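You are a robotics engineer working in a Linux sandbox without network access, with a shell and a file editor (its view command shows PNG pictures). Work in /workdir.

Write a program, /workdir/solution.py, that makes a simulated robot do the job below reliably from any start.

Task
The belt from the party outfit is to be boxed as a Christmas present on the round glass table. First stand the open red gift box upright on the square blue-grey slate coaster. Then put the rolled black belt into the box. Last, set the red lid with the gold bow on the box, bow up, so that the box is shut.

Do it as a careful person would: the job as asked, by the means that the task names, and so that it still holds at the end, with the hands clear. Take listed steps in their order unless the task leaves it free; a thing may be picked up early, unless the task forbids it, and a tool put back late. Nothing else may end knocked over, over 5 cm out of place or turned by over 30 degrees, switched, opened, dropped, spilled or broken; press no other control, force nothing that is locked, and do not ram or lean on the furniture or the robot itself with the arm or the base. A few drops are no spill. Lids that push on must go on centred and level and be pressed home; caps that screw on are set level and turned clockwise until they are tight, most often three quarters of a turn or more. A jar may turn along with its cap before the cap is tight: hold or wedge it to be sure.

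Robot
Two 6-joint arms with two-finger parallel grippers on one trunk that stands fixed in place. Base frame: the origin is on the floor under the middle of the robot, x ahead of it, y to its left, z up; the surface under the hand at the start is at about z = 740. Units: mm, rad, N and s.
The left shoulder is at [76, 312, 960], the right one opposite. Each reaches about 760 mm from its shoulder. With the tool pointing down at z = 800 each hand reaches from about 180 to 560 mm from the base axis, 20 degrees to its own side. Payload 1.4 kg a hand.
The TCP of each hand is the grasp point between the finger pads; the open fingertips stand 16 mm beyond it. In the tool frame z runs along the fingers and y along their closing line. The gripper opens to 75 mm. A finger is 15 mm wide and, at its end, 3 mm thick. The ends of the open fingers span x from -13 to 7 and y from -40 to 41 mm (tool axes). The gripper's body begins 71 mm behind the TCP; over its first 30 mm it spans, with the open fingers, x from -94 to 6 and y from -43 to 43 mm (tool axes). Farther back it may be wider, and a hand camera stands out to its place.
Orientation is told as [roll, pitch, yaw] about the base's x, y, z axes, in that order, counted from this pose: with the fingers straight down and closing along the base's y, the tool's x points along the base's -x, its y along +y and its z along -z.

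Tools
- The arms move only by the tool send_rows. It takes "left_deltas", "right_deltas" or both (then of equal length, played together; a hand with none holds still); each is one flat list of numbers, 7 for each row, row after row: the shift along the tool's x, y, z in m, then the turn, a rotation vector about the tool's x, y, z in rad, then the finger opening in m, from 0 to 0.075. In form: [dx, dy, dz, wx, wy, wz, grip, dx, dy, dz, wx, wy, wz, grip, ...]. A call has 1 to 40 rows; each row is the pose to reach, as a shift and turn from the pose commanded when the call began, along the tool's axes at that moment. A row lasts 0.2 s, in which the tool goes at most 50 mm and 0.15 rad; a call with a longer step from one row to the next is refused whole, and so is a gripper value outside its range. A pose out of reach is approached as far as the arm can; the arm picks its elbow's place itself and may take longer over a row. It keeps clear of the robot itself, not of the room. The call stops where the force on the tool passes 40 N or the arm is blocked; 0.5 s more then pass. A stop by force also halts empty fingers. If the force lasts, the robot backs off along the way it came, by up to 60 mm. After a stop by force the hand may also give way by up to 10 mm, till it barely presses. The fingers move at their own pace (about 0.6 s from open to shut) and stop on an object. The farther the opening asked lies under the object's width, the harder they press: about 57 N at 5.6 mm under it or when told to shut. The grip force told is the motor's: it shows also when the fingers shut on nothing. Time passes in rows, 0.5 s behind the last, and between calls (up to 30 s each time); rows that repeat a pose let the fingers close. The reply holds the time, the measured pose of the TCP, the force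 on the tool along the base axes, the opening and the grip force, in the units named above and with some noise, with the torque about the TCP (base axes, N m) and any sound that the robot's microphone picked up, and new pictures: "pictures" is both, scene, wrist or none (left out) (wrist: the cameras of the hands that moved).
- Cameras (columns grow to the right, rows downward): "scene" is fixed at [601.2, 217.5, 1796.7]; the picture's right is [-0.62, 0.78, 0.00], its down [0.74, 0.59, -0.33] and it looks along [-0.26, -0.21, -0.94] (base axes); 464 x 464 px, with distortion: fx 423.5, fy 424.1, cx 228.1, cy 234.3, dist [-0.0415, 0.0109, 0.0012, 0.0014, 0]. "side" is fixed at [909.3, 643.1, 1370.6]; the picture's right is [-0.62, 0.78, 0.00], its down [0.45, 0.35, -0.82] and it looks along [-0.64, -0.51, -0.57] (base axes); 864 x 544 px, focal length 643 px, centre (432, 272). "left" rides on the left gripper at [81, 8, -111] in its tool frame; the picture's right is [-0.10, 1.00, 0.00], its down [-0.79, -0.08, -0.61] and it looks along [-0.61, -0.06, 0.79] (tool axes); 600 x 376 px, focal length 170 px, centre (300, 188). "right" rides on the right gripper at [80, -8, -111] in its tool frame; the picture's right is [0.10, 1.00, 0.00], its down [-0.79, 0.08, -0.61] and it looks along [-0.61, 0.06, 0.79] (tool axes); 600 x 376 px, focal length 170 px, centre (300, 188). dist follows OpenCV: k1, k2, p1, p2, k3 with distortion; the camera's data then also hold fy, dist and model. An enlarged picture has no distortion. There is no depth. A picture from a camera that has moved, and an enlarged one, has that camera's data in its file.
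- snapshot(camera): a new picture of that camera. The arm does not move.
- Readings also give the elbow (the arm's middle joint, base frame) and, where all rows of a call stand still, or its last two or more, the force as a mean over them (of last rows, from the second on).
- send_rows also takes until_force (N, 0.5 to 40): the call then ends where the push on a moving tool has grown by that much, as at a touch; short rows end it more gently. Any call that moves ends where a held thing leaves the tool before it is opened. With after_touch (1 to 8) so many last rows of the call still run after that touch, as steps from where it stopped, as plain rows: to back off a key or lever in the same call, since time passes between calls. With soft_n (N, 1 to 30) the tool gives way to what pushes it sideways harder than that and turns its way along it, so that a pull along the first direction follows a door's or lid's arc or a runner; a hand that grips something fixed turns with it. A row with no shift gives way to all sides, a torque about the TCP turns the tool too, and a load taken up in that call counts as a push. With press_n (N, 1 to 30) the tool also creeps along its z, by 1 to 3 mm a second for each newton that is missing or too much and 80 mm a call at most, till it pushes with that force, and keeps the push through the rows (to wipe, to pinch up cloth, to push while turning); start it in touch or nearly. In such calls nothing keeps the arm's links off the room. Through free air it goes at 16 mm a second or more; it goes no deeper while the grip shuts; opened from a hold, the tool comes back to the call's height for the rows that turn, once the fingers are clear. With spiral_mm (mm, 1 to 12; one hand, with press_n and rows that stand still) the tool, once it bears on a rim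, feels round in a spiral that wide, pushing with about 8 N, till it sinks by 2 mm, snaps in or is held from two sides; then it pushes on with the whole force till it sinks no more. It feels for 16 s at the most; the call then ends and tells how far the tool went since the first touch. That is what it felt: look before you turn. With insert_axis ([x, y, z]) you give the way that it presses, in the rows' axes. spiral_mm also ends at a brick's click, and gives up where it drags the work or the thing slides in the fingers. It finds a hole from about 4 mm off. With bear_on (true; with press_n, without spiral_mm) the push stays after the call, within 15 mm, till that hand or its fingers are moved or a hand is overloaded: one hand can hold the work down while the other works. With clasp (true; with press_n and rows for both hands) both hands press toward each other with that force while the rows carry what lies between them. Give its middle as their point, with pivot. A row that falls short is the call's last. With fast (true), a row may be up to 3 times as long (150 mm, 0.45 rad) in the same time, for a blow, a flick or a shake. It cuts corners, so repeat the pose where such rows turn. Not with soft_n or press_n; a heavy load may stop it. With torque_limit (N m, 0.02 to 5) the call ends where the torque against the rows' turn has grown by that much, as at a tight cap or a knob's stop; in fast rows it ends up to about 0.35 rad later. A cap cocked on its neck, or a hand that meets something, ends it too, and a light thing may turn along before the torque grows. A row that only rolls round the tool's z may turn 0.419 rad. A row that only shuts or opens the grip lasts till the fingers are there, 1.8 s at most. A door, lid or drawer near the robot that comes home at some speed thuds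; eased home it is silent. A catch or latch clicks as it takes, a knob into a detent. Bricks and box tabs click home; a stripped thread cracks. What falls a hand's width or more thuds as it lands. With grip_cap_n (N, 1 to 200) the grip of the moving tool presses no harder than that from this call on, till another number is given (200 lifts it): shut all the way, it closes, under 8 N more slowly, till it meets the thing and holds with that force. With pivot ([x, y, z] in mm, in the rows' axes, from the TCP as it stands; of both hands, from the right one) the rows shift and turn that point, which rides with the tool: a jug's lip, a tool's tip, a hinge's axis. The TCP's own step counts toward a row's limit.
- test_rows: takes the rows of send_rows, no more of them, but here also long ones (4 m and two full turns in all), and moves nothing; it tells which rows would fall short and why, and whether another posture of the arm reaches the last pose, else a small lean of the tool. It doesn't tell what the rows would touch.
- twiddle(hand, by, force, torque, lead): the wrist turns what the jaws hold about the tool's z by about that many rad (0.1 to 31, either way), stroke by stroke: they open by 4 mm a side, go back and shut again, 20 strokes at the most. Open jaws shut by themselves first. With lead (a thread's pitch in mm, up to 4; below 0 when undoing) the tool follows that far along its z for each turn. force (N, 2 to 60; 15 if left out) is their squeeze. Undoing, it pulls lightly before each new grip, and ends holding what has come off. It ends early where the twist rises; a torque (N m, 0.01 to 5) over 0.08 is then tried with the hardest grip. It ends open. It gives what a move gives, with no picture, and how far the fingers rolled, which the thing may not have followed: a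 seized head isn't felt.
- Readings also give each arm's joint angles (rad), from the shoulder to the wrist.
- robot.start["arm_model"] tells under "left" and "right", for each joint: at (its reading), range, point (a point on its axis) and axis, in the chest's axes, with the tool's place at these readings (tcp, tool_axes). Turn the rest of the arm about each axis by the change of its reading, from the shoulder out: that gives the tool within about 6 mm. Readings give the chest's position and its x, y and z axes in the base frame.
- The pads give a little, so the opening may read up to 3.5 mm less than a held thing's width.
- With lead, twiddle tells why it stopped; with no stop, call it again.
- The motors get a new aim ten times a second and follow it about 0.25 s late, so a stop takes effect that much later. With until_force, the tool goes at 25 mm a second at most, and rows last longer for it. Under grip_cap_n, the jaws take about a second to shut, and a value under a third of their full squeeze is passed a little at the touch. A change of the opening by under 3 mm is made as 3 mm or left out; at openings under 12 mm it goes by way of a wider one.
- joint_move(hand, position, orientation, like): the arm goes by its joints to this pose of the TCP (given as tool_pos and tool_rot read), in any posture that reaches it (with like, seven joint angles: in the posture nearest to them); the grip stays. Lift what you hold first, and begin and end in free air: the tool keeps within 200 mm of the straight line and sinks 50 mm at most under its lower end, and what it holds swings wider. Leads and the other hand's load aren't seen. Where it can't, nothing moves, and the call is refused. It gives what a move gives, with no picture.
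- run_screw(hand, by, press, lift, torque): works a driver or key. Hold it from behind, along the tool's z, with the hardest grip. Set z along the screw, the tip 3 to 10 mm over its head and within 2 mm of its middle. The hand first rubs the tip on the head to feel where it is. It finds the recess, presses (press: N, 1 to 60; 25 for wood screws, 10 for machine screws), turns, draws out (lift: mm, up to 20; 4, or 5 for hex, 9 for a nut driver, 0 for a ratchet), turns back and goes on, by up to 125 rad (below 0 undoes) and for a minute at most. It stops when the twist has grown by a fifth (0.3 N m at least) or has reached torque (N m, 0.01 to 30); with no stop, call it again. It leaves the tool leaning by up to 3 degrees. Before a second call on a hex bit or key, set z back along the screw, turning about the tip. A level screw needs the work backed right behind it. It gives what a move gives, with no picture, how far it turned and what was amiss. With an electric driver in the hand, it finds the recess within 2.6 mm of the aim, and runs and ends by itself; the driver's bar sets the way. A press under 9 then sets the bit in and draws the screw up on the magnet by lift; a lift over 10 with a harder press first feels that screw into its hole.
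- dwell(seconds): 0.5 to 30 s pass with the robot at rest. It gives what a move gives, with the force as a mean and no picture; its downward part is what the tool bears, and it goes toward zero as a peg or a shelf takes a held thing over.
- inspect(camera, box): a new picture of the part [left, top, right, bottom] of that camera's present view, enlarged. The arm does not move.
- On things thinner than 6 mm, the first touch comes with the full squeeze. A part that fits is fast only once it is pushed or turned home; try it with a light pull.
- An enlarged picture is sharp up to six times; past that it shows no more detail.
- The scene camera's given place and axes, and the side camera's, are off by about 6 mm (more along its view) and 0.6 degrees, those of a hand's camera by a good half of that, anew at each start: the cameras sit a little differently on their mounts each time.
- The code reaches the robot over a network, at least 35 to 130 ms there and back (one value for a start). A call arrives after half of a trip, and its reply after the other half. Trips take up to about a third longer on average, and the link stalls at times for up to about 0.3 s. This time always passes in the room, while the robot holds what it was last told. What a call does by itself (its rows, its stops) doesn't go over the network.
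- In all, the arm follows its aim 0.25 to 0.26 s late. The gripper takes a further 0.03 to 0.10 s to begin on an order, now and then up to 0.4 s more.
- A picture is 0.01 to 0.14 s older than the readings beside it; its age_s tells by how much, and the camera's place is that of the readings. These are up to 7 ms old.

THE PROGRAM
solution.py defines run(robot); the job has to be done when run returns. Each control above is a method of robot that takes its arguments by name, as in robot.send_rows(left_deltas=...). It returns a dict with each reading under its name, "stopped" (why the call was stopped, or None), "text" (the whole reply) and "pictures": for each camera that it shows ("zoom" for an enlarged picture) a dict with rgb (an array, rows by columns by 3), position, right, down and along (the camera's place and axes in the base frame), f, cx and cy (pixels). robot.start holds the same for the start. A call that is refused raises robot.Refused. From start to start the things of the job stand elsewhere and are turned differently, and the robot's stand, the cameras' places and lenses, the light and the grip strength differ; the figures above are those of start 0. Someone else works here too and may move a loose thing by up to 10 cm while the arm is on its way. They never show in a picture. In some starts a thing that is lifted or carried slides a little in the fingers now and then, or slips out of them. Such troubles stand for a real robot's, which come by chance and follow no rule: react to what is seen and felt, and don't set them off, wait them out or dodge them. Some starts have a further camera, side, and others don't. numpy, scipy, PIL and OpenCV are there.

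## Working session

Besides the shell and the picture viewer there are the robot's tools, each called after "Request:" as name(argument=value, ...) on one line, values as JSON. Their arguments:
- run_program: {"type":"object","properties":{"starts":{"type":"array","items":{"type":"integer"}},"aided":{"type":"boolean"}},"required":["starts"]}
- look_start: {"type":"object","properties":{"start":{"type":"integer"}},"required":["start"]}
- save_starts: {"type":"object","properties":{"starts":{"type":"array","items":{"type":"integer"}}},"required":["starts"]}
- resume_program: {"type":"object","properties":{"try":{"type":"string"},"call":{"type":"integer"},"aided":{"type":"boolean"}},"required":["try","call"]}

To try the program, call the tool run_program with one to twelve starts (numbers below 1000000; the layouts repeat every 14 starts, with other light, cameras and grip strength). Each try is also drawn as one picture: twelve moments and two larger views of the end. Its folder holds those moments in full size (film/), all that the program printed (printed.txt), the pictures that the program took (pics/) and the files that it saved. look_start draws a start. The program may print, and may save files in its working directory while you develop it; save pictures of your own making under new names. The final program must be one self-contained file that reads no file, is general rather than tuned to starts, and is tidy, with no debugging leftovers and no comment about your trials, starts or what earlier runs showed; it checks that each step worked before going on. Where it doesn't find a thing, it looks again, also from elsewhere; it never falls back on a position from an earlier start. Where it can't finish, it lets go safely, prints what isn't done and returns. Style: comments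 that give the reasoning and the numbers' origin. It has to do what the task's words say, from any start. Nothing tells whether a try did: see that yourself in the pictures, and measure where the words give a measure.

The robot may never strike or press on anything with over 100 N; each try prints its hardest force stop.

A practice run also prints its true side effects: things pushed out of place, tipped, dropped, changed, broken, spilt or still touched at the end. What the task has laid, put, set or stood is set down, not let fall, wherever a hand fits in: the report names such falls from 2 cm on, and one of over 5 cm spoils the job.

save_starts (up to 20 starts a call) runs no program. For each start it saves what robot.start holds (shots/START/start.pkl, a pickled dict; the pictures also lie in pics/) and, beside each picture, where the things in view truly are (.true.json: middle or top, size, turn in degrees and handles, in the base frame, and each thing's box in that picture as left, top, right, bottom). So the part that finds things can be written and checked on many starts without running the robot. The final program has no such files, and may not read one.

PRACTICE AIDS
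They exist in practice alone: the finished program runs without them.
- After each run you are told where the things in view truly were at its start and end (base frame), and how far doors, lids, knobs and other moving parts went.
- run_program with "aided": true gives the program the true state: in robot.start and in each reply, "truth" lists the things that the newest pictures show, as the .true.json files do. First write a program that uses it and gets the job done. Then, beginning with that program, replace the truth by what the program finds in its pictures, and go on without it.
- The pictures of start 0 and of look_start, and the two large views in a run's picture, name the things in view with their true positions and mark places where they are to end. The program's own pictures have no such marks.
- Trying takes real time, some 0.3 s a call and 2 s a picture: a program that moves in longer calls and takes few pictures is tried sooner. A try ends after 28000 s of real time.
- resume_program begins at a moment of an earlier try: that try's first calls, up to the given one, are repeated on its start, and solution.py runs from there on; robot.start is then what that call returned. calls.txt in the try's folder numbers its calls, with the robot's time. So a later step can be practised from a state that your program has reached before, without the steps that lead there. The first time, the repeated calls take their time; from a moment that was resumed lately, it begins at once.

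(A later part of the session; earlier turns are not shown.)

```bash
cd /workdir && cat src/f_find.py src/g_shape.py src/h_plan.py
```

```text
# ---------------------------------------------------------------- finding things anew

class TopView:
    """A picture redrawn as seen from straight above, true to scale at one height of a frame."""

    def __init__(self, view, frame, height, x_range, y_range, cell):
        self.frame, self.cell = frame, cell
        self.x, self.y = np.meshgrid(np.arange(*x_range, cell), np.arange(*y_range, cell))
        points = apply(frame, np.stack([self.x, self.y, np.full_like(self.x, height)], -1))
        uv = view.project(points)
        self.shown = view.shows(points)
        shrink = cell * view.f[0] / np.median(np.abs(view.depth(points)))
        self.rgb = view.sample(uv, cv2.GaussianBlur(view.rgb, (0, 0), 0.4 * shrink) if shrink > 1.5 else None)

    def grid(self, reach, yaw):
        """Coordinates in the frame of a thing turned by `yaw`, for drawing a template."""
        ticks = np.arange(-int(reach / self.cell), int(reach / self.cell) + 1) * self.cell
        x, y = np.meshgrid(ticks, ticks)
        return np.cos(yaw) * x + np.sin(yaw) * y, np.cos(yaw) * y - np.sin(yaw) * x

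    def mean(self, image, template):
        """The mean of `image` under the template at each place; what isn't shown counts as 0."""
        shown = self.shown if image.ndim == 2 else self.shown[..., None]
        return cv2.filter2D((image * shown).astype(np.float32), -1, np.float32(template / np.sum(template)),
                            borderType=cv2.BORDER_CONSTANT)

    def best(self, yaws, scores, count, apart=40.0):
        """The best places as (score, pose)."""
        scores = np.array(scores)
        score, which, found = scores.max(0), scores.argmax(0), []
        for _ in range(count):
            at = np.unravel_index(np.argmax(score), score.shape)
            found.append((score[at], self.frame @ pose([self.x[at], self.y[at], 0], about_z(yaws[which[at]]))))
            score = np.where(np.hypot(self.x - self.x[at], self.y - self.y[at]) < apart, -np.inf, score)
        return found


def band(u, v, middle, width, half_length):
    """Template of a soft-edged strip along v at u = middle."""
    return np.clip(1.5 - np.abs(u - middle) / (width / 2), 0, 1) * (np.abs(v) < half_length)


def four_sides(u, v):
    return (u, v), (v, u), (-u, v), (-v, u)


def spot_box(top, count):
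    """A square of red rim round a lining that isn't red."""
    red = redness(top.rgb)
    yaws, scores = np.arange(0, 90, 3) * DEG, []
    for yaw in yaws:
        sides = [top.mean(red, band(a, b, BOX_HALF + 0.5, 4, 58)) - top.mean(red, band(a, b, BOX_HALF - 9, 6, 50))
                 for a, b in four_sides(*top.grid(100, yaw))]
        scores.append(np.sqrt(np.clip(sides, 0, 0.25)).mean(0))
    return top.best(yaws, scores, count)


def spot_lid(top, count):
    """Four red quarters, parted by the ribbon and, for a shorter way, by the bow."""
    red = np.clip((redness(top.rgb) - 0.2) / 0.15, 0, 1)
    yaws, scores = np.arange(0, 180, 6) * DEG, []
    for yaw in yaws:
        u, v = top.grid(110, yaw)
        far = np.maximum(np.abs(u), np.abs(v))
        ribbon = (np.abs(u) < RIBBON_HALF) & (far < LID_HALF)
        scores.append(top.mean(red, (far < LID_HALF) & ~ribbon) - 0.3 * top.mean(red, ribbon & (far > 45))
                      - 0.3 * top.mean(red, (far > LID_HALF) & (far < LID_HALF + 10)))
    return top.best(yaws, scores, count)


def spot_coaster(top, count):
    """A blue-grey square that stands out on all four sides."""
    colour = np.log(top.rgb + 10)
    blue = colour[..., 2] - colour[..., 0]
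    yaws, scores = np.arange(0, 90, 5) * DEG, []
    for yaw in yaws:
        u, v = top.grid(80, yaw)
        steps = []
        for a, b in four_sides(u, v):
            step = top.mean(colour, band(a, b, COASTER_HALF - 5, 5, 40)) - top.mean(colour, band(a, b, COASTER_HALF + 5, 5, 40))
            steps.append(np.clip(np.abs(step).max(-1), 0, 0.5) * (step[..., 2] - step[..., 0] > -0.05))
        face = np.maximum(np.abs(u), np.abs(v)) < COASTER_HALF - 5
        tint = top.mean(blue, face)
        uneven = np.sqrt(np.maximum(top.mean(colour[..., 2] ** 2, face) - top.mean(colour[..., 2], face) ** 2, 0))
        scores.append(np.sqrt(steps).mean(0) + np.clip(tint, -0.3, 0.2) - uneven)
    return top.best(yaws, scores, count)


def spot_belt(top, count):
    """A dark, colourless ring whose edges all run round one middle."""
    light = np.log(top.rgb.mean(-1) + 10)
    tint = np.abs(np.log((top.rgb[..., 0] + 10) / (top.rgb[..., 2] + 10)))
    u, v = top.grid(70, 0)
    r = np.hypot(u, v)
    ring, around = (r > 24) & (r < 41), (r > 50) & (r < 64)
    gx, gy = (cv2.Sobel(light, -1, *order) / 8 for order in ((1, 0), (0, 1)))
    strength = gx ** 2 + gy ** 2 + 0.03 ** 2
    turns, angle = np.float32((r > 19) & (r < 46)), 2 * np.arctan2(v, u)
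    roundness = sum(cv2.filter2D(np.float32(part / strength * top.shown), -1, np.float32(turns * wave / turns.sum()))
                    for part, wave in ((gx ** 2 - gy ** 2, np.cos(angle)), (2 * gx * gy, np.sin(angle))))
    darker = np.clip(top.mean(light, around) - top.mean(light, ring), -0.3, 0.3)
    return top.best([0.0], [roundness + 0.5 * darker - 0.3 * top.mean(tint, ring)], count)


def centre_belt(view, T, reach):
    """Shifts T by up to `reach` onto the spiral in a close picture: (score, pose)."""
    top = TopView(view, T, BELT_HEIGHT, (-reach - 50, reach + 50), (-reach - 50, reach + 50), 0.7)
    light = np.log(top.rgb.mean(-1) + 15)
    lines = cv2.GaussianBlur(light, (0, 0), 1.0) - cv2.GaussianBlur(light, (0, 0), 3.5)
    lines = np.float32(lines / np.sqrt(cv2.GaussianBlur(lines ** 2, (0, 0), 7.0) + 0.03 ** 2) * top.shown)
    # Turning a spiral only shifts the phase of its lines, so their strength gives the middle.
    u, v = top.grid(45, 0)
    turns = (np.hypot(u, v) > 23) & (np.hypot(u, v) < 41)
    phase = 2 * np.pi * np.hypot(u, v) / BELT_PITCH - np.arctan2(v, u)
    strength = np.hypot(*(cv2.filter2D(lines, -1, np.float32(wave(phase) * turns / turns.sum())) for wave in (np.cos, np.sin)))
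    return top.best([0.0], [np.where(np.hypot(top.x, top.y) <= reach, strength, 0)], 1)[0]


def aim_buckle(view, T):
    """Turns T onto the buckle, which is thin yellow metal: brighter than both its sides."""
    scale = view.f[0] / view.depth(T[:3, 3])
    metal = cv2.GaussianBlur(np.log(view.rgb[..., :2].mean(-1) + 15), (0, 0), 0.5 * scale)
    disc = cv2.getStructuringElement(cv2.MORPH_ELLIPSE, (int(5 * scale) * 2 + 1,) * 2)
    glint = cv2.morphologyEx(metal, cv2.MORPH_TOPHAT, disc)
    wires = np.concatenate([np.linspace(*(BUCKLE - drop * UP), 16)[2:] for drop in (0, 0, BUCKLE_HEIGHT)])
    turned = [T @ pose(R=about_z(yaw)) for yaw in np.arange(0, 360, 1.5) * DEG]
    points = np.array([apply(K, wires) for K in turned])
    shine = (np.minimum(view.sample(view.project(points), glint), 0.6) * view.shows(points)).mean(1)
    return turned[np.argmax(ndimage.gaussian_filter1d(shine, 1.0, mode="wrap"))]


SPOTTERS = {"box": spot_box, "lid": spot_lid, "coaster": spot_coaster, "belt": spot_belt}


def candidates(view, kind, count, floor=TABLE):
    """Likely places of a thing standing on `floor`, anywhere within reach of the arms."""
    top = TopView(view, pose([0, 0, floor]), extent(kind)[1], (130, 930), (-480, 500), 2.5)
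    return SPOTTERS[kind](top, count)


# ---------------------------------------------------------------- shapes, for keeping clear

# A finger from the side (tool x, z), measured in the hand cameras' pictures.
FINGER = [(7, 16), (-3, 16), (-46, -30), (-84, -48), (-94, -52), (-94, -70), (7, -70)]


def along(corners, spacing, closed=True):
    """Points on the lines that join the corners."""
    corners = np.array(corners, float)
    ends = zip(corners, np.roll(corners, -1, axis=0)) if closed else zip(corners, corners[1:])
    return np.concatenate([np.linspace(a, b, 2 + int(np.linalg.norm(b - a) / spacing))[:-1] for a, b in ends] + [corners[-1:]])


def block_points(low, high, spacing):
    """Points on the twelve edges of a block."""
    (x0, y0, z0), (x1, y1, z1) = low, high
    ring = [(x0, y0), (x1, y0), (x1, y1), (x0, y1)]
    return np.concatenate([along([(*c, z) for c in ring], spacing) for z in (z0, z1)]
                          + [along([(*c, z0), (*c, z1)], spacing, False) for c in ring])


def gripper_parts(side, opening):
    """Two fingers, body, wrist, camera stick and camera, each as (points, radius)."""
    x, z = along(FINGER, 8).T
    thickness = np.interp(z, [-46, -7, 16], [22, 6.5, 3]) * np.interp(x, [-45, -10], [0.6, 1.0])
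    fingers = [(np.concatenate([np.c_[x, k * (opening / 2 + t), z] for t in (0 * z, thickness)]), 0.0) for k in (-1, 1)]
    return fingers + [(block_points((-94, -43, -101), (6, 43, -70), 9), 0.0),
                      (along([(-44, 0, -115), (-44, 0, -190)], 20, False), 36.0),
                      (along([(-15, 0, -117), (84, 8 * side, -114)], 10, False), 10.0),
                      (np.array([[84, 8 * side, -114]]), 17.0)]


def hull_points(kind):
    """Points on the outside of a thing, its underside included."""
    if kind == "belt":
        angle = np.arange(0, 360, 12) * DEG
        ring = (BELT_END + 1.5 - angle[::-1] * BELT_PITCH / (2 * np.pi))[:, None] * np.c_[np.cos(angle), np.sin(angle), 0 * angle]
        top = np.concatenate([ring, np.linspace(*(BUCKLE * [1.03, 1, 0]), 5)])
        return np.concatenate([top, top + BELT_HEIGHT * UP])
    half, height = extent(kind)
    x, y = np.meshgrid(*[np.linspace(-half, half, 7)] * 2)
    return np.concatenate([block_points((-half, -half, 0), (half, half, height), 16), np.c_[x.ravel(), y.ravel(), 0 * x.ravel()]])


def hand_balls(side, opening, kind=None, hold=None):
    """The gripper, and what it holds, as points in the tool frame and their radii."""
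    parts = gripper_parts(side, opening) + ([(apply(hold, hull_points(kind)), 0.0)] if kind else [])
    return np.concatenate([p for p, _ in parts]), np.concatenate([np.full(len(p), r) for p, r in parts])


def beyond(*overs):
    """Signed distance from a shape, given how far a point lies beyond each of its bounds."""
    overs = np.array(overs)
    return np.linalg.norm(np.maximum(overs, 0), axis=0) + np.minimum(overs.max(0), 0)


def distance(thing, points):
    """Signed distance of points from a thing."""
    p = apply(inv(thing.T), points)
    x, y, z = np.abs(p[..., 0]), np.abs(p[..., 1]), p[..., 2]
    if thing.kind == "table":
        return z
    if thing.kind == "beam":
        return beyond(x - 172, y - 410, z - 975)
    half, height = extent(thing.kind)
    if thing.kind == "belt":
        turns = beyond(np.hypot(x, y) - BELT_END - 1, BELT_HOLE - np.hypot(x, y), z - height)
        u, v, _ = np.abs(np.moveaxis((p - BUCKLE.mean(0)) @ about_z(BUCKLE_TURN), -1, 0))
        return np.minimum(turns, beyond(u - 20.5, v - 2.5, z - height - 3))
    square = beyond(x - half, y - half)
    if thing.kind == "box":
        return np.minimum(beyond(square, -square - BOX_WALL, z - height), beyond(square, z - BOX_FLOOR))
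    if thing.kind == "lid":
        u, v, _ = np.abs(np.moveaxis(p @ about_z(BOW_TURN), -1, 0))
        return np.minimum(beyond(square, z - height), beyond(u - BOW_HALF_LENGTH, v - BOW_HALF_WIDTH, z - BOW_TOP))
    return beyond(square, z - height)


def clearance(T, balls, obstacles):
    """The least distance of the balls, placed at one pose or many, from the obstacles."""
    points = balls[0] @ np.swapaxes(T[..., :3, :3], -1, -2) + T[..., None, :3, 3]
    return np.min([(distance(thing, points) - balls[1]).min(-1) for thing in obstacles], axis=0)


# The beam stands for the space round the robot's body that test_rows shows the arms to shun.
FIXTURES = [Thing("table", pose([0, 0, TABLE])), Thing("beam", pose())]

# ---------------------------------------------------------------- choosing grips and ways

# Finger openings (mm): on the way to a thing, with it held, and to let go of it.
OPEN = {"box": 44.0, "belt": 52.0, "lid": 75.0}
HELD = {"box": 3.0, "belt": 35.0, "lid": 18.0}
LOOSE = {"box": 30.0, "belt": 44.0, "lid": 50.0}
# How far the hand rises from a seat: clear of the box's rim, its inside, or the bow.
RISE = {"box": 45.0, "belt": 108.0, "lid": 45.0}
HOVER = 55.0        # this far over a grip, the fingertips are 20 to 35 mm over the thing
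FINGERTIP, BELT_DEPTH = np.array([2.0, 0.0, 16.0]), 14.5
PITCHES = np.arange(15, 61, 5) * DEG

# `take` is the tool in the thing's frame before the fingers shut, `hold` after; `seat` is
# where the thing is to go.
Move = namedtuple("Move", "cost hand take hold seat")


def grips(kind):
    """All ways to hold a thing, as (take, hold, cost). Pitching the fingers forward lengthens
    the reach, but brings the hand's camera down toward the table."""
    for pitch in PITCHES:
        awkward = ((pitch - 25 * DEG) / (45 * DEG)) ** 2
        for back in (pose(), pose(R=about_z(np.pi))):
            if kind == "box":
                # One finger inside, one outside a wall, 12 mm down. Away from the wall's
                # middle the box hangs on the pads' friction, so that is second choice.
                for wall in range(4):
                    middle = pose(R=about_z(wall * np.pi / 2)) @ pose([0, BOX_HALF - BOX_WALL / 2, BOX_HEIGHT - 12])
                    for early in (0, 12, 24):
                        T = middle @ back @ pose([-early, 0, 0], tool_axes(0, pitch))
                        yield T, T, awkward + early / 40
            elif kind == "belt":
                # The coil is wider than the fingers open, so one goes into its middle and one
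                # outside, beside the buckle: only there the box has room for the outer finger.
                # The tapered finger would wedge 19 mm down; pitched farther, it slips out.
                if pitch < 31 * DEG:
                    ahead = 1.5 + BELT_DEPTH * np.tan(pitch - 21.5 * DEG)
                    tool = pose(R=about_z(np.pi / 2)) @ back @ pose([ahead, 0, 0], tool_axes(0, pitch)) @ pose(-FINGERTIP)
                    for angle in np.array([-65, -55, -45, 25, 35, 45, 55, 65]) * DEG:
                        outer = BELT_END + 1.3 + BELT_PITCH * (angle % -(2 * np.pi)) / (2 * np.pi)
                        take, hold = (pose(R=about_z(angle)) @ pose([radius, 0, BELT_HEIGHT - BELT_DEPTH]) @ tool
                                      for radius in (OPEN["belt"] / 2 + 1.5, outer - HELD["belt"] / 2))
                        yield take, hold, 25 * awkward
            else:
                # Across the bow, the fingertips 3 mm over the lid. Taken askew, the lid turns
                # on the glass until the bow lies along the pads.
                height = LID_HEIGHT + 3 + 16 * np.cos(pitch) + 7 * np.sin(pitch)
                for early in (0, 10, 20):
                    spot = pose(R=about_z(BOW_TURN)) @ back @ pose([-early, 0, height])
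                    tool = pose([-8 * np.sin(pitch), 0, 0], tool_axes(0, pitch))
                    for skew in np.arange(-40, 41, 10) * DEG:
                        yield spot @ pose(R=about_z(skew)) @ tool, spot @ tool, awkward + early / 40 + (skew / 0.6) ** 2


def strain(margin):
    """Cost of a joint margin. The hand's own error eats up to 0.2 rad of it."""
    return np.where(margin > 0.02, (0.15 / (np.abs(margin) + 0.05)) ** 2, np.inf)


def crowding(room):
    """Cost of a clearance; under 4 mm the shapes, which are points 8 mm apart, may cross."""
    return np.where(room > 4, (9 / np.maximum(room, 1)) ** 2, np.inf)


def takes(hand, thing, others):
    """The grips that this hand can get on the thing where it stands."""
    take, hold, cost = map(np.array, zip(*grips(thing.kind)))
    at = thing.T @ take
    cost = cost + strain(np.minimum(hand.margin(at), hand.margin(raised(at, HOVER))))
    balls = hand_balls(hand.side, OPEN[thing.kind])
    for k in np.flatnonzero(np.isfinite(cost)):
        # The thing itself is tried 6 mm lower, as the fingertips are meant to come close to the lid.
        cost[k] += crowding(min(clearance(at[k], balls, others + FIXTURES), clearance(raised(at[k], 6), balls, [thing])))
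    return [grip for grip in zip(take, hold, cost) if np.isfinite(grip[2])]


def moves(hand, kind, grips_had, seats, others):
    """The pairings of a grip (take, hold, cost) with a seat (pose, cost), cheapest first."""
    if not grips_had or not seats:
        return
    take, hold, cost = map(np.array, zip(*grips_had))
    seat, seat_cost = map(np.array, zip(*seats))
    at = seat[None] @ hold[:, None]
    cost = cost[:, None] + seat_cost + strain(np.minimum(hand.margin(at), hand.margin(raised(at, RISE[kind]))))
    # Clearance at the seat is slow to work out, so it is added only once a pairing comes up.
    queue = [(cost[g, s], False, g, s) for g, s in np.argwhere(np.isfinite(cost))]
    heapq.heapify(queue)
    balls = hand_balls(hand.side, LOOSE[kind])
    while queue and np.isfinite(queue[0][0]):
        total, complete, g, s = heapq.heappop(queue)
        if complete:
            yield Move(total, hand, take[g], hold[g], seat[s])
        else:
            heapq.heappush(queue, (total + crowding(clearance(at[g, s], balls, others + FIXTURES)), True, g, s))


def route(hand, start, end, balls, obstacles):
    """Poses from start to end, as low as the obstacles allow, or None. The wrist goes round
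    the arm's foot, where it stays within reach, and a level load stays level."""
    def polar(T):
        x, y, z = apply(T, WRIST_IN_TOOL) - hand.chain.base
        heading = yaw_of(T[:3, :3] @ DOWNWARD)
        return np.array([np.hypot(x, y), np.arctan2(y, x), z, wrap(heading - np.arctan2(y, x))]), pose(R=about_z(-heading)) @ T

    (a, A), (b, B) = polar(start), polar(end)
    steps = np.linspace(0, 1, 3 + int(max(gap(start, end)[0], 200 * abs(a[3] - b[3])) / 15))
    spacing, lifts = max(gap(start, end)[0], 60) / len(steps), np.arange(0, 200, 10.0)
    least = min(0.02, hand.margin(start), hand.margin(end)) - 0.02
    ways = []
    for bulge in (0, -50, 50, -100):
        path = []
        for s in steps:
            radius, azimuth, height, heading = a + s * (b - a) + [bulge * np.sin(np.pi * s), 0, 0, 0]
            R = about_z(azimuth + heading) @ between(A, B, s)[:3, :3]
            path.append(pose(hand.chain.base + about_z(azimuth) @ [radius, 0, height] - R @ WRIST_IN_TOOL, R))
        room = np.array([clearance(raised(T, lifts), (balls[0][::2], balls[1][::2]), obstacles) for T in path])
        for wanted in (24, 16, 8):
            need = np.where(room < wanted, lifts + 10, 0).max(1)
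            need = np.max(need - 1.2 * spacing * np.abs(np.subtract.outer(*[np.arange(len(steps))] * 2)), axis=1)
            lifted = raised(np.array(path), need)
            if need.max() <= lifts[-1] and hand.margin(lifted).min() > least:
                ways.append((need.max() + 0.4 * abs(bulge) + 8 * (24 - wanted), list(lifted) + [end]))
                break
        if ways and ways[-1][0] <= 20:
            break
    return min(ways, key=lambda way: way[0])[1] if ways else None


def room_for(kind, T, others):
    """Cost of the distance between a thing at T and the others."""
    points = hull_points(kind)
    return crowding(clearance(T, (points, 0), others + FIXTURES[1:]) / 2)


def seats_on_coaster(things, hands):
    """The box may stand turned any way. The right arm has to reach into it and over it later,
    which from afar it can only do along a wall."""
    coaster = things["coaster"]
    x, y, _ = coaster.place - hands["right"].chain.base
    far = np.clip((np.hypot(x, y) - 400) / 150, 0.2, 1.5)
    others = [things[kind] for kind in ("belt", "lid") if kind in things]
    for yaw in np.arange(0, 360, 7.5) * DEG:
        T = pose([*coaster.place[:2], TABLE + COASTER_HEIGHT], about_z(np.arctan2(y, x) + yaw))
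        yield T, far * np.sin(2 * yaw) ** 2 + room_for("box", T, others)


def seats_in_box(box):
    """With its buckle the belt is as long as the box is wide inside, so the buckle must point
    into a corner, and the coil lie a little off the middle toward the opposite one."""
    top = hull_points("belt")
    top = top[top[:, 2] > 0]
    for corner in range(4):
        for turned in np.array([-6, 0, 6]) * DEG:
            for x in (-11, -8, -5):
                for y in (-11, -8, -5):
                    T = box.T @ pose(R=about_z(corner * np.pi / 2)) @ pose([x, y, BOX_FLOOR], about_z(43 * DEG + turned))
                    yield T, crowding(clearance(T, (top, 0), [box]))


def seats_aside(thing, others):
    """Free spots on the middle of the table, where both hands reach."""
    for x, y, yaw in product((370, 440, 510), range(-210, 211, 70), np.arange(0, 360, 30) * DEG):
        T = pose([x, y, TABLE], about_z(yaw))
        # The box has to find room on the coaster afterwards.
        if all(offset(T, other.T) > 150 for other in others if other.kind == "coaster"):
            yield T, np.hypot(x - 440, y) / 200 + room_for(thing.kind, T, others)


def seats_on_box(box):
    for side in range(4):
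        yield box.T @ pose([0, 0, BOX_HEIGHT - LID_DEPTH], about_z(side * np.pi / 2)), 0.0


def lid_way(seat, corner):
    """The lid's poses on its way onto the box. It has 1 mm of play, less than the arm can be
    steered to, so it is hooked over one corner aslant, drawn against that corner, which
    centres the light box, and only then levelled."""
    out = seat[:3, :3] @ about_z(np.pi / 4 + corner * np.pi / 2)[:, 0]
    hook = seat[:3, 3] + np.sqrt(2) * BOX_HALF * out
    # (tilt in degrees, height of the low corner over the rim, and how far out it is)
    for tilt, height, outward in ((9, 12, 8), (9, -10, 8), (9, -10, -3), (0, -10, -5), (0, -LID_DEPTH - 3, -3)):
        tilted = pose(hook, turn(tilt * DEG * np.cross(UP, out))) @ pose(-hook) @ seat
        yield shifted(tilted, (LID_DEPTH + height) * UP + outward * out)
```

```bash
cd /workdir && cat src/i_room.py; 
```

```text
# ---------------------------------------------------------------- looking

# What a fit may change (shifts in mm, then turns in rad), from the errors the manual gives.
CAMERA_ERROR = np.array([7, 7, 10, 0.012, 0.012, 0.012])
HAND_ERROR = np.array([15, 15, 15, 0.08, 0.08, 0.08])
MOUNT_ERROR = np.array([4, 3, 4, 0.006, 0.006, 0.006])
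NUDGE = np.array([3, 3, 0.3, 0.002, 0.002, 0.03])
SLIDE = np.array([4, 4, 4, 0.06, 0.06, 0.08])
ROUGH = np.array([30, 30, 10, 0.015, 0.015, 0.3])
# The share of a thing's edge points that must be found to believe in it.
BELIEF = 0.6


def aloft(thing):
    """Whether a thing lies on the box. Its size in a picture tells its height within 10 mm."""
    return thing.place[2] > TABLE + 35


class Room:
    """What is known of the things, and the ways to find out more. All places are those that
    the scene camera gives; the hands are placed against the things by their own cameras."""

    def __init__(self, robot):
        self.robot, self.things, self.shut = robot, {}, False
        self.hands = {name: Hand(robot, name) for name in ("left", "right")}
        self.lenses = {name: View(picture) for name, picture in robot.start["pictures"].items()}
        for name, hand in self.hands.items():
            hand.mount = inv(hand.read) @ self.lenses[name].T

    def others(self, *left_out):
        return [thing for thing in self.things.values() if thing not in left_out]

    def picture(self, camera, *subjects):
        """A new picture, enlarged on the subjects if there are any, with the robot blotted out."""
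        lens = self.lenses[camera]
        if camera in self.hands:
            lens.T = self.hands[camera].T @ self.hands[camera].mount
        if subjects:
            points = np.concatenate([apply(thing.T, 1.2 * hull_points(thing.kind) - 3 * UP) for thing in subjects])
            uv = np.clip(lens.project(points), 0, [lens.wide, lens.height])
            low, high = np.floor(uv.min(0)), np.ceil(uv.max(0))
            if (high - low).min() < 12:
                return self.picture(camera)
            view = View(self.robot.inspect(camera=camera, box=[int(x) for x in (*low, *high)])["pictures"]["zoom"])
        else:
            view = View(self.robot.snapshot(camera=camera)["pictures"][camera])
        view.T, view.camera = lens.T, camera
        for hand in self.hands.values():
            parts = gripper_parts(hand.side, hand.width)
            if hand.name == camera:
                for points, _ in parts[:2]:
                    view.blot(apply(hand.T, points), 3.0)
                continue
            for points, radius in parts:
                view.blot(apply(hand.T, points), radius + 8.0)
            joints = hand.chain.joints(hand.chain.inverse(hand.read)[0]) + hand.shift
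            for k in range(3):
                view.blot(joints[k:k + 2], 45.0)
        return view

    def check_mount(self, hand):
        """A hand's camera sits some millimetres off its given place; the fingers show by how much."""
        hand.grip(60.0)
        lens = self.lenses[hand.name]
        lens.T = hand.mount
        u, v = lens.project(np.array([7.0, 0.0, 16.0]))
        box = [int(u - 100), int(v - 30), int(u + 100), int(v + 95)]
        view = View(self.robot.inspect(camera=hand.name, box=box)["pictures"]["zoom"])
        view.T = hand.mount
        fingers = [Thing("finger", pose([0, side * hand.width / 2, 0], np.diag([1, side, 1]))) for side in (-1, 1)]
        fit([view], fingers, [([view], MOUNT_ERROR)], (8, 6, 4, 3, 2, 1, 1))
        if min(finger.seen(view) for finger in fingers) > 0.5:
            hand.mount = view.T

    def examine(self, kind, T, camera="scene"):
        """Takes a close look for a thing near T. Gives it, with the picture, if it is there."""
        view = self.picture(camera, Thing(kind, T))
        if kind == "belt":
            score, T = centre_belt(view, T, 22)
            guesses = [T, aim_buckle(view, T)] if score > 0.2 else []
        else:
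            guesses = [T, T @ pose(R=about_z(np.pi / 2))][:2 if kind == "lid" else 1]
        tried = [Thing(kind, guess) for guess in guesses]
        for thing in tried:
            in_front = [other for other in self.others() if other.kind != kind]
            fit([view], [thing] + in_front, [([thing], ROUGH)], (12, 8, 5, 3, 1.5, 1))
        thing = max(tried, key=lambda t: t.seen(view), default=None)
        return (thing, view) if thing and thing.seen(view) > BELIEF else None

    def search(self, kind, camera):
        """Examines the place where the thing was, then the likeliest ones on the whole table."""
        def places():
            if kind in self.things:
                yield self.things[kind].T
            yield from (T for _, T in candidates(self.picture(camera), kind, 6))

        return next(filter(None, (self.examine(kind, T, camera) for T in places())), None)

    def floor_under(self, thing):
        box, coaster = self.things.get("box"), self.things.get("coaster")
        if thing.kind == "lid" and self.shut:
            return box.place[2] + BOX_HEIGHT - LID_DEPTH
        if thing.kind == "belt" and box and offset(thing.T, box.T) < 40:
            return box.place[2] + BOX_FLOOR
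        if thing.kind != "coaster" and coaster and offset(thing.T, coaster.T) < COASTER_HALF:
            return TABLE + COASTER_HEIGHT
        return TABLE

    def level(self, thing, view):
        """Sets a thing flat on what it stands on, keeping it on its edges in the picture."""
        ray = apply(thing.T, UP * extent(thing.kind)[1]) - view.T[:3, 3]
        thing.T = pose(thing.place + ray * (self.floor_under(thing) - thing.place[2]) / ray[2], about_z(yaw_of(thing.T)))
        fit([view], [thing] + self.others(thing), [([thing], STANDING)], (3, 1.5, 1))

    def find(self, kind):
        """Searches with one camera after the other. Gives the picture that shows the thing."""
        found = next(filter(None, (self.search(kind, camera) for camera in self.lookouts())), None)
        if not found:
            raise Setback(f"the {kind} is not to be seen")
        thing, view = found
        self.things[kind] = thing
        if kind == "lid" and not aloft(thing):
            self.shut = False
        if self.shut or not aloft(thing):
            self.level(thing, view)
        return view

    def survey(self):
        """Finds all four things for the first time. Their known sizes, and that they stand on
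        one level top, also correct the scene camera's pose."""
        views = [self.find(kind) for kind in ("lid", "box", "belt", "coaster")]
        views, things = [view for view in views if view.camera == "scene"], self.others()
        fit(views, things, [([self.lenses["scene"]] + views, CAMERA_ERROR)] + [([t], STANDING) for t in things], (2, 1.5, 1))

    def sight(self, hand, target, widest=5 * DEG):
        """Places the hand against the target and its neighbours by the hand's own camera."""
        tcp, before = Thing("hand", hand.T), (hand.T, target.T)
        load = [hand.load] if hand.load else []
        things = [t for t in self.others() if t.kind != "belt" or t in (target, hand.load)]
        squares = [t for t in things if t.kind != "belt"]
        wide = self.picture(hand.name)
        swing_onto(wide, [t for t in squares if t not in load], widest)
        tcp.T = wide.T @ inv(hand.mount)
        if load:
            hand.load.T = tcp.T @ hand.hold
        fit([wide], squares, [([tcp, wide] + load, HAND_ERROR)], (12, 8, 5, 3, 2))
        hand.T = tcp.T
        close = self.picture(hand.name, target)
        if target.kind == "belt":
            shift = belt_shift(close, target, 24, 12)
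            for member in (tcp, wide, close):
                member.T = shifted(member.T, -shift)
        fit([wide, close], things, [([tcp, wide, close] + load, HAND_ERROR), ([target], NUDGE)], (5, 4, 2.5, 1.5, 1))
        far, turned = gap(tcp.T, hand.read)
        if target.seen(close) < 0.8 * BELIEF or far > 45 or turned > 10 * DEG:
            hand.T, target.T = before
            raise Setback(f"the {target.kind} is not where it was")
        hand.T = tcp.T

    def track(self, thing, view):
        """Follows a thing's small moves in a hand camera's picture. Tells whether it is seen."""
        before = thing.T
        if thing.kind == "belt":
            thing.T = shifted(thing.T, belt_shift(view, thing, 9, 9))
        near = [t for t in self.others(thing) if t.kind == "box"]
        fit([view], [thing] + near, [([thing], SLIDE)], (12, 8, 5, 3, 2, 1.5, 1))
        if thing.seen(view) > 0.7 * BELIEF and gap(before, thing.T)[0] < 20:
            return True
        thing.T = before
        return False

    def check_load(self, hand):
        """Measures how the held thing sits in the fingers; it may have slid."""
        load = hand.load
        if not hand.holds():
            raise Setback(f"the {load.kind} is not in the fingers")
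        if not self.track(load, self.picture(hand.name, load)):
            raise Setback(f"the {load.kind} does not sit in the fingers as it should")
        hand.hold = inv(hand.T) @ load.T

    def watch_load(self, hand, *targets):
        """Places hand, load and target by the hand's camera and the scene camera together:
        each is poor along its own line of sight."""
        tcp, load = Thing("hand", hand.T), hand.load
        far, near = self.picture("scene", load, *targets), self.picture(hand.name, load, *targets)
        things = [t for t in self.others() if t.kind != "belt"]
        before = [t.T for t in things]
        fit([far], things, [([tcp, near, load], HAND_ERROR / 4)], (20, 14, 10, 6))
        fit([far, near], things, [([tcp, near], HAND_ERROR / 2), ([load], FREE)] + [([t], NUDGE) for t in targets],
            (8, 6, 4, 2.5, 1.5, 1))
        for thing in (load, *targets):
            if thing.seen(far, near) < BELIEF:
                for t, T in zip(things, before):
                    t.T = T
                raise Setback(f"the {thing.kind} is not where it should be")
        hand.T, hand.hold = tcp.T, inv(tcp.T) @ load.T
```

```bash
cd /workdir && cat src/j_job.py; cat dev/spy.py dev/m1.py dev/build.sh dev/sub.py dev/replay.py
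```

```text
# ---------------------------------------------------------------- handling

class Job(Room):

    def __init__(self, robot):
        super().__init__(robot)
        self.origin = None                      # where the load was picked up
        self.grip_in_use, self.failed_grips = None, []

    def travel(self, hand, end, step=35.0):
        load = (hand.load.kind, hand.hold) if hand.load else ()
        balls = hand_balls(hand.side, hand.width, *load)
        path = route(hand, hand.T, end, balls, self.others(hand.load) + FIXTURES)
        if path is None:
            raise Setback(f"the {hand.name} hand has no free way")
        hand.go(*path, step=step)

    def park(self, hand):
        """Takes the hand out beside the beam, where it hides nothing from the scene camera."""
        spot = shifted(pose([190, hand.side * 440, 990], tool_axes(hand.side * 0.7, 0.1)) @ hand.twist, hand.shift)
        if gap(hand.T, spot)[0] > 20:
            self.travel(hand, spot, 45.0)

    def lookouts(self):
        """The cameras to search with. In its turn each hand's camera is brought over the table."""
        yield "scene"
        if "side" in self.lenses:
            yield "side"
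        for hand in self.hands.values():
            for other in self.hands.values():
                if other is not hand:
                    self.park(other)
            self.travel(hand, pose([400, hand.side * 110, 960], tool_axes(-hand.side * 0.4, 35 * DEG)))
            yield hand.name

    def choose(self, thing, seats, hands):
        """The cheapest move for which there is also a free way, or None."""
        others, kind = self.others(thing), thing.kind

        def options(hand):
            # Grips like those that have failed come last.
            failed = [T for name, what, T in self.failed_grips if (name, what) == (hand.name, kind)]
            had = [(take, hold, cost + sum(0.3 + 1.5 * np.exp(-(gap(thing.T @ take, T)[1] / 0.4) ** 2) for T in failed))
                   for take, hold, cost in takes(hand, thing, others)]
            return moves(hand, kind, had, seats, others)

        for move in islice(heapq.merge(*map(options, hands), key=lambda m: m.cost), 12):
            balls = hand_balls(move.hand.side, HELD[kind], kind, inv(move.hold))
            start, end = raised(thing.T @ move.take, 25), raised(move.seat @ move.hold, RISE[kind])
            if route(move.hand, start, end, balls, others + FIXTURES):
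                return move
        return None

    def best_seat(self, hand, seats):
        """The seat that suits the way in which the load really sits in the fingers."""
        grip = (inv(hand.hold), inv(hand.hold), 0.0)
        for move in moves(hand, hand.load.kind, [grip], list(seats), self.others(hand.load)):
            return move.seat
        raise Setback(f"held like this, the {hand.load.kind} can't be put in its place")

    def pick(self, thing, seats, move):
        """Takes a thing in a way that lets it be put on one of the seats."""
        hand = move.hand
        hand.opening = OPEN[thing.kind]
        self.grip_in_use = (hand.name, thing.kind, thing.T @ move.take)
        self.travel(hand, raised(thing.T @ move.take, HOVER))
        self.sight(hand, thing, 12 * DEG)
        # Now that the hand's error is known, another grip may suit it better.
        move = self.choose(thing, seats, [hand])
        if move is None:
            raise Setback(f"the {hand.name} hand does not reach the {thing.kind} after all")
        self.grip_in_use = (hand.name, thing.kind, thing.T @ move.take)
        if np.dot(gap(hand.T, raised(thing.T @ move.take, HOVER)), [1, 150]) > 35:
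            self.travel(hand, raised(thing.T @ move.take, HOVER))
            self.sight(hand, thing)
        # A last look comes just over the thing, as someone may have moved it meanwhile.
        hand.go(raised(thing.T @ move.take, HOVER - 5), raised(thing.T @ move.take, HOVER - 18))
        self.sight(hand, thing, 3 * DEG)
        take = thing.T @ move.take
        hand.settle(raised(take, HOVER - 24))
        hand.go(take, step=7.0)
        if hand.T[2, 3] - take[2, 3] > 5:
            raise Setback(f"the fingers did not get down beside the {thing.kind}")
        hand.load, hand.hold, self.origin = thing, inv(move.hold), thing.T
        hand.grip(0.0)
        self.check_load(hand)
        hand.go(raised(hand.T, 25))
        self.check_load(hand)

    def let_go(self, hand):
        """Opens and draws the fingers out. Tells whether the thing is seen to have stayed."""
        thing, low, hand.load = hand.load, hand.T, None
        hand.grip(LOOSE[thing.kind])
        for rock in (6 * DEG, -6 * DEG, 0):
            hand.go(raised(low, 35))
            view = self.picture(hand.name)
            stayed = self.track(thing, view)
            if stayed or not rock or not self.track(Thing(thing.kind, hand.T @ hand.hold), view):
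                break
            # It has come along on a finger: back down, and lever it off against what it stands on.
            hand.go(low, low @ pose(R=about_y(rock)), step=7.0)
        hand.go(raised(low, RISE[thing.kind]))
        return stayed

    def shift(self, thing, seats, put):
        """Picks a thing up and has `put` bring it to one of the seats. If no hand can do that in
        one go, it is set down on the middle of the table instead, to be taken anew."""
        seats = list(seats)
        move = self.choose(thing, seats, self.hands.values()) if seats else None
        if move is None:
            seats, put = list(seats_aside(thing, self.others(thing))), self.set_down
            move = self.choose(thing, seats, self.hands.values())
        if move is None:
            raise Setback(f"no hand can take the {thing.kind}")
        self.pick(thing, seats, move)
        put(move.hand, seats)

    def set_down(self, hand, seats):
        """Stands the load on the table or the coaster, steered by the scene camera."""
        seat = self.best_seat(hand, seats)
        self.travel(hand, raised(seat, 25) @ inv(hand.hold), 20.0)
        self.check_load(hand)
        self.watch_load(hand)
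        hand.settle(raised(seat, 12) @ inv(hand.hold))
        self.watch_load(hand)
        hand.go(raised(seat, 8) @ inv(hand.hold), raised(seat, -3) @ inv(hand.hold), step=5.0)
        self.let_go(hand)

    def lower_into_box(self, hand, seats):
        box = self.things["box"]
        self.travel(hand, raised(self.best_seat(hand, seats), RISE["belt"]) @ inv(hand.hold), 20.0)
        self.check_load(hand)
        self.sight(hand, box)
        seat = inv(box.T) @ self.best_seat(hand, seats_in_box(box))
        for height in (RISE["belt"] - 8, 50):
            hand.settle(raised(box.T @ seat, height) @ inv(hand.hold))
            self.check_load(hand)
            self.sight(hand, box, 2 * DEG)
        # Hardly any pressure: on opening, it would push the finger down into the coil.
        hand.go(raised(box.T @ seat, 42) @ inv(hand.hold), raised(box.T @ seat, -1) @ inv(hand.hold), step=7.0)
        self.let_go(hand)

    def fit_on_box(self, hand, seats):
        box, lid = self.things["box"], hand.load
        seat = inv(box.T) @ self.best_seat(hand, seats)

        def way(corner):
            return [T @ inv(hand.hold) for T in lid_way(box.T @ seat, corner)]

        def home():
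            # On the rim it would lie 26 mm higher or, with one side in, 11 degrees aslant.
            return lid.place[2] < (box.T @ seat)[2, 3] + 8 and tilt_of(lid.T) < 5 * DEG

        def ease(corner):
            balls = hand_balls(hand.side, hand.width)
            return min(hand.margin(np.array(way(corner))).min(), clearance(np.array(way(corner)), balls, FIXTURES).min() / 60)

        for corner in sorted(range(4), key=ease, reverse=True)[:3]:
            self.travel(hand, raised(way(corner)[0], 10), 20.0)
            self.check_load(hand)
            self.watch_load(hand, box)
            for _ in range(2):
                hand.settle(way(corner)[0])
                self.watch_load(hand, box)
            for T in way(corner)[1:]:
                hand.go(T, step=4.0)
                if hand.T[2, 3] - T[2, 3] > 11:     # it rests on the rim
                    break
            self.check_load(hand)
            if home():
                self.shut = self.let_go(hand) and home()
                return
        raise Setback("the lid does not go onto the box")

    def put_back(self, hand):
        """Sets the load down where it came from. The way there stays high, since the other
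        things may no longer be where they were seen."""
        spot = self.origin @ inv(hand.hold)
        height = max(hand.T[2, 3] - spot[2, 3], 0)
        while height > 25 and hand.margin(raised(spot, height)) < 0.05:
            height -= 15
        if np.hypot(*(hand.T - spot)[:2, 3]) > 25:
            self.travel(hand, raised(spot, height), 20.0)
        hand.go(raised(spot, min(height, 15)), raised(spot, -3), step=7.0)
        self.let_go(hand)

    def recover(self, hand):
        """After a setback: frees the hand and lifts it over the height of the box."""
        hand.anchor()
        if hand.holds():
            self.put_back(hand)
        elif hand.load:
            # What has slipped out is looked for on the table, first of all under the hand.
            hand.load.T = pose([*hand.load.place[:2], TABLE], about_z(yaw_of(hand.load.T)))
            hand.load = None
        lifts = np.arange(0, TABLE + 180 - hand.T[2, 3], 10)
        lifts = lifts[hand.margin(raised(hand.T, lifts)) > -0.05]
        if len(lifts):
            hand.go(raised(hand.T, lifts[-1]), step=15.0)

    def next_step(self):
        """Looks the table over, with the hands out of the way, for the first step not done.
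        Gives it as the arguments of `shift`, or None."""
        things = self.things
        self.find("lid")
        lid, box = things["lid"], things["box"]
        if self.shut:
            # The lid hides the box, but tells where it stands.
            box.T = raised(lid.T, LID_DEPTH - BOX_HEIGHT)
            return None if offset(box.T, things["coaster"].T) < 25 else (lid, [], None)
        if not aloft(lid):
            self.find("box")
            box = things["box"]
            if offset(box.T, things["coaster"].T) > 90:
                self.find("coaster")
            if "belt" in things:
                self.find("belt")
                if offset(things["belt"].T, box.T) < 30 and not aloft(things["belt"]):
                    del things["belt"]          # from now on it goes with the box
            if offset(box.T, things["coaster"].T) > (12 if "belt" in things else 20):
                return box, seats_on_coaster(things, self.hands), self.set_down
            if "belt" in things:
                return things["belt"], seats_in_box(box), self.lower_into_box
        return lid, seats_on_box(box), self.fit_on_box

    def park_both(self):
        for hand in self.hands.values():
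            self.park(hand)

    def work(self):
        self.park_both()
        for hand in self.hands.values():
            self.check_mount(hand)
        self.survey()
        for _ in range(14):
            self.grip_in_use = None
            try:
                self.park_both()
                step = self.next_step()
                self.park_both()
                if step is None:
                    return
                self.shut = False
                self.shift(*step)
            except Setback as setback:
                print(f"Setback: {setback}.")
                if self.grip_in_use:
                    self.failed_grips.append(self.grip_in_use)
                for hand in self.hands.values():
                    self.recover(hand)

import time as _time, traceback as _tb
np.set_printoptions(precision=1,suppress=True,linewidth=190)
NAMES={'gift box':'box','gift box lid':'lid','slate coaster':'coaster','rolled belt':'belt'}
class Spy:
    def __init__(s,robot):
        s._r=robot; s.start=robot.start; s.Refused=robot.Refused; s.truth={}; s.n=0; s.last=None; s._take(robot.start); s._f=None if type(robot).__name__=='Replay' else open('replies.pkl','wb'); s._rec('start',{},robot.start)
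    def _rec(s,k,kw,r):
        if s._f:
            import pickle; q=dict(r); q['pictures']={c:{a:b for a,b in p.items() if a!='rgb'} for c,p in r.get('pictures',{}).items()}; pickle.dump((k,kw,q),s._f); s._f.flush()
    def _take(s,r):
        for t in r.get('truth') or []:
            if 'centre' in t and t['name'] in NAMES:
                k=NAMES[t['name']]; o=s.truth.get(k); s.truth[k]=t
                held=[h.load.kind for h in ALLHANDS if h.load]
                if o and k not in held and (np.linalg.norm(np.subtract(o['centre'],t['centre']))>25 or abs(o['tilt']-t['tilt'])>15): print('   !! moved',s.n,k,o['centre'],t['centre'],'yaw',o['yaw'],t['yaw'],'tilt',t['tilt'],[np.round(h.T[:3,3]).tolist() for h in ALLHANDS])
    def __getattr__(s,k):
        f=getattr(s._r,k)
        def g(**kw):
            r=f(**kw); s.n+=1; s._take(r); s._rec(k,kw,r)
            if k=='send_rows':
                s.last=r
                if r['stopped'] or 'out of reach' in r['text'] or 'sound' in r['text'].lower() or 'thud' in r['text']: print('   !!',s.n,r['stopped'],[l for l in r['text'].split('\n') if not l.startswith(('left_','right_','chest','time'))])
            return r
        return g
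SPY=None
ALLHANDS=[]; _hi0=Hand.__init__
def _hinit0(s,*a): _hi0(s,*a); ALLHANDS.append(s)
Hand.__init__=_hinit0
def _draw(view,things,tag):
    im=view.rgb.copy(); im[view.blind>0,2]=im[view.blind>0,2]*.7+60
    im=im.astype(np.uint8).copy()
    for t in things:
        for p in [p for e in edge_samples(view,t,things) for p in e[2]]: cv2.circle(im,(int((p[0]-.5)*16),int((p[1]-.5)*16)),10,(0,255,0) if t.kind!='lid' else (0,255,255),-1,cv2.LINE_AA,4)
    cv2.putText(im,tag,(4,30),0,0.5,(255,255,0),1)
    cv2.imwrite(f'o{getattr(view,"n",SPY.n):03d}.jpg',im[...,::-1],[cv2.IMWRITE_JPEG_QUALITY,88])
_pic=Room.picture
def _picture(s,*a,**k):
    v=_pic(s,*a,**k); v.n=SPY.n; return v
Room.picture=_picture
_fit=fit; LAST={}
def fit(views,things,loose,reaches):
    sp=_fit(views,things,loose,reaches)
    LAST['s']=' '.join(f"{t.kind[:3]}:"+'/'.join(f"{t.found[v]}of{t.due[v]}" for v in views) for t in things if sum(t.due.values())>0); LAST['sp']=sp[0]*[1,1,1,57,57,57]
    for v in views: _draw(v,things,_tb.extract_stack()[-2].name)
    return sp
def _ps(T): return f"{T[:3,3]} y{yaw_of(T)/DEG:.1f} t{tilt_of(T)/DEG:.1f}"
def _tr(kind):
    t=SPY.truth.get(kind); return f"true {t['centre']} y{t['yaw']} t{t['tilt']} foot {t['foot_top_z'][0]}" if t else ''
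def _wrap(cls,name,after):
    f=getattr(cls,name)
    def g(s,*a,**k):
        pre=[(x.T.copy(),x.hold) for x in a if isinstance(x,Hand)]
        try: r=f(s,*a,**k)
        except Setback as e: print(f'{SPY.n:3d} {name} SETBACK {e} | {LAST.get("s")}'); raise
        o=after(s,r,a,pre)
        if o: print(f'{SPY.n:3d} {name} {o}')
        return r
    setattr(cls,name,g)
def _E(h,pre): return f"{h.name[0]} dE {h.T[:3,3]-pre[0][0][:3,3]} {gap(h.T,pre[0][0])[1]/DEG:.1f} E {h.shift} {turn_vector(h.twist)/DEG} | {LAST['s']} sp {LAST['sp']}"
_wrap(Room,'examine',lambda s,r,a,p:f"{a[0]} {a[2]} {_ps(r[0].T) if r else 'no '+_ps(a[1])} | {LAST.get('s')}")
_wrap(Room,'find',lambda s,r,a,p:f"{a[0]} {_ps(s.things[a[0]].T)} {_tr(a[0])}")
_wrap(Room,'survey',lambda s,r,a,p:f"{LAST['s']}\n"+'\n'.join(f"      {k} {_ps(t.T)} {_tr(k)}" for k,t in s.things.items()))
_wrap(Room,'sight',lambda s,r,a,p:_E(a[0],p))
_wrap(Room,'watch_load',lambda s,r,a,p:_E(a[0],p)+f"\n      load {_ps(a[0].load.T)} {_tr(a[0].load.kind)}"+(f" | box {_ps(a[1].T)} {_tr('box')} | rel {_ps(inv(a[1].T)@a[0].load.T)}" if len(a)>1 else ''))
_wrap(Room,'check_load',lambda s,r,a,p:f"d {(inv(p[0][1])@a[0].hold)[:3,3]} {turn_vector(inv(p[0][1])@a[0].hold)/DEG} w{a[0].width} | {LAST['s']} {_ps(a[0].load.T)} {_tr(a[0].load.kind)}")
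_wrap(Room,'check_mount',lambda s,r,a,p:f"{a[0].name} {a[0].mount[:3,3]-[80.5,8*a[0].side,-111]} | {LAST['s']}")
def _mv(s,m,a,p):
    if m is None: return f"{a[0].kind} NONE"
    T=a[0].T@m.take; return f"{a[0].kind} {m.hand.name} c{m.cost:.1f} pitch {np.arccos(-T[2,2])/DEG:.0f} m{m.hand.margin(T):.2f}/{m.hand.margin(m.seat@m.hold):.2f} skew {gap(m.take,m.hold)[1]/DEG:.0f} seat {_ps(m.seat)}"
_wrap(Job,'choose',_mv)
_wrap(Room,'track',lambda s,r,a,p:'' if _tb.extract_stack()[-3].name=='check_load' else f"{r} {a[0].kind} {_ps(a[0].T)} {_tr(a[0].kind)} | {LAST['s']}")
_wrap(Hand,'grip',lambda s,r,a,p:f"{s.name[0]} to {a[0]} w{s.width} z{s.T[2,3]:.1f}")
_wrap(Hand,'go',lambda s,r,a,p:f"{s.name[0]} err {s.T[:3,3]-a[-1][:3,3]} {gap(s.T,a[-1])[1]/DEG:.1f} F{s.force}" if VERBOSE else '')
VERBOSE=True
def spied(robot):
    global SPY
    SPY=Spy(robot); return SPY
def run(robot):
    import contextlib
    with contextlib.redirect_stdout(open('log.txt','w')):
        try: Job(spied(robot)).work()
        except Setback as e: print('GAVE UP',e)
    print(''.join(l[:160] for l in open('log.txt') if l.startswith(('Setback','GAVE','   !!','Not','Done'))))
#!/bin/bash
# usage: build.sh main.py  -> concatenates src parts and the given main
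cd /workdir; cat src/[a-y]_*.py "$@" > solution.py; python3 -m py_compile solution.py
def sub(f,a,b,n=1):
    f='/workdir/'+f; s=open(f).read(); assert s.count(a)>=1,(f,a); open(f,'w').write(s.replace(a,b) if n==0 else s.replace(a,b,n))
def cut(f,a,b,new):
    """replace from the start of a up to (not including) b"""
    f='/workdir/'+f; s=open(f).read(); i=s.index(a); j=s.index(b,i+1) if b else len(s); open(f,'w').write(s[:i]+new+s[j:])
# replay.py RUN main.py [stop_n] : runs src + spy + main on the recorded replies; overlays go to /tmp/replay
exec(open('/workdir/dev/lib.py').read())
class Done(BaseException): pass
class Replay:
    class Refused(Exception): pass
    def __init__(s,run,stop=10**9):
        s.dir=glob.glob(f'/workdir/runs/{run}*')[0]; s.rec=[]; s.stop=stop
        f=open(s.dir+'/replies.pkl','rb')
        try:
            while True: s.rec.append(pickle.load(f))
        except EOFError: pass
        s.files=iter(sorted(f for f in glob.glob(s.dir+'/pics/*.png') if not os.path.basename(f).startswith('000')))
        s.i=0; s.start=s.get(0)
    def get(s,i):
        r=s.rec[i][2]
        for c,p in r['pictures'].items(): p['rgb']=cv2.imread(next(s.files) if i else f"{s.dir}/pics/000_{c}.png")[...,::-1].copy()
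        return r
    def __getattr__(s,k):
        def g(**kw):
            MOVE=('send_rows','joint_move')
            if k in MOVE and s.i+1<len(s.rec) and s.rec[s.i+1][0] not in MOVE: return s.moved
            while k not in MOVE and s.i+1<len(s.rec) and s.rec[s.i+1][0] in MOVE:
                s.i+=1; s.moved=s.rec[s.i][2]
                for h in HANDS:
                    h.note(s.moved)
                    if h.load: h.load.T=h.T@h.hold
            s.i+=1
            if s.i<len(s.rec) and s.rec[s.i][0] in MOVE: s.moved=s.rec[s.i][2]; return s.moved
            if s.i>=len(s.rec) or s.i>s.stop: raise Done()
            if s.rec[s.i][0]!=k: print('DIVERGED at',s.i,k,'recorded',s.rec[s.i][0]); raise Done()
            return s.get(s.i)
        return g
HANDS=[]; _hi=Hand.__init__
def _hinit(s,*a): _hi(s,*a); HANDS.append(s)
Hand.__init__=_hinit
exec(open('/workdir/dev/spy.py').read())
if __name__=='__main__' and sys.argv[0].endswith('replay.py'):
    exec(open(sys.argv[2]).read())
    os.makedirs('/tmp/replay',exist_ok=True); os.chdir('/tmp/replay'); os.system('rm -f *.jpg')
    try: run(Replay(sys.argv[1],*map(int,sys.argv[3:])))
    except Done: pass
```

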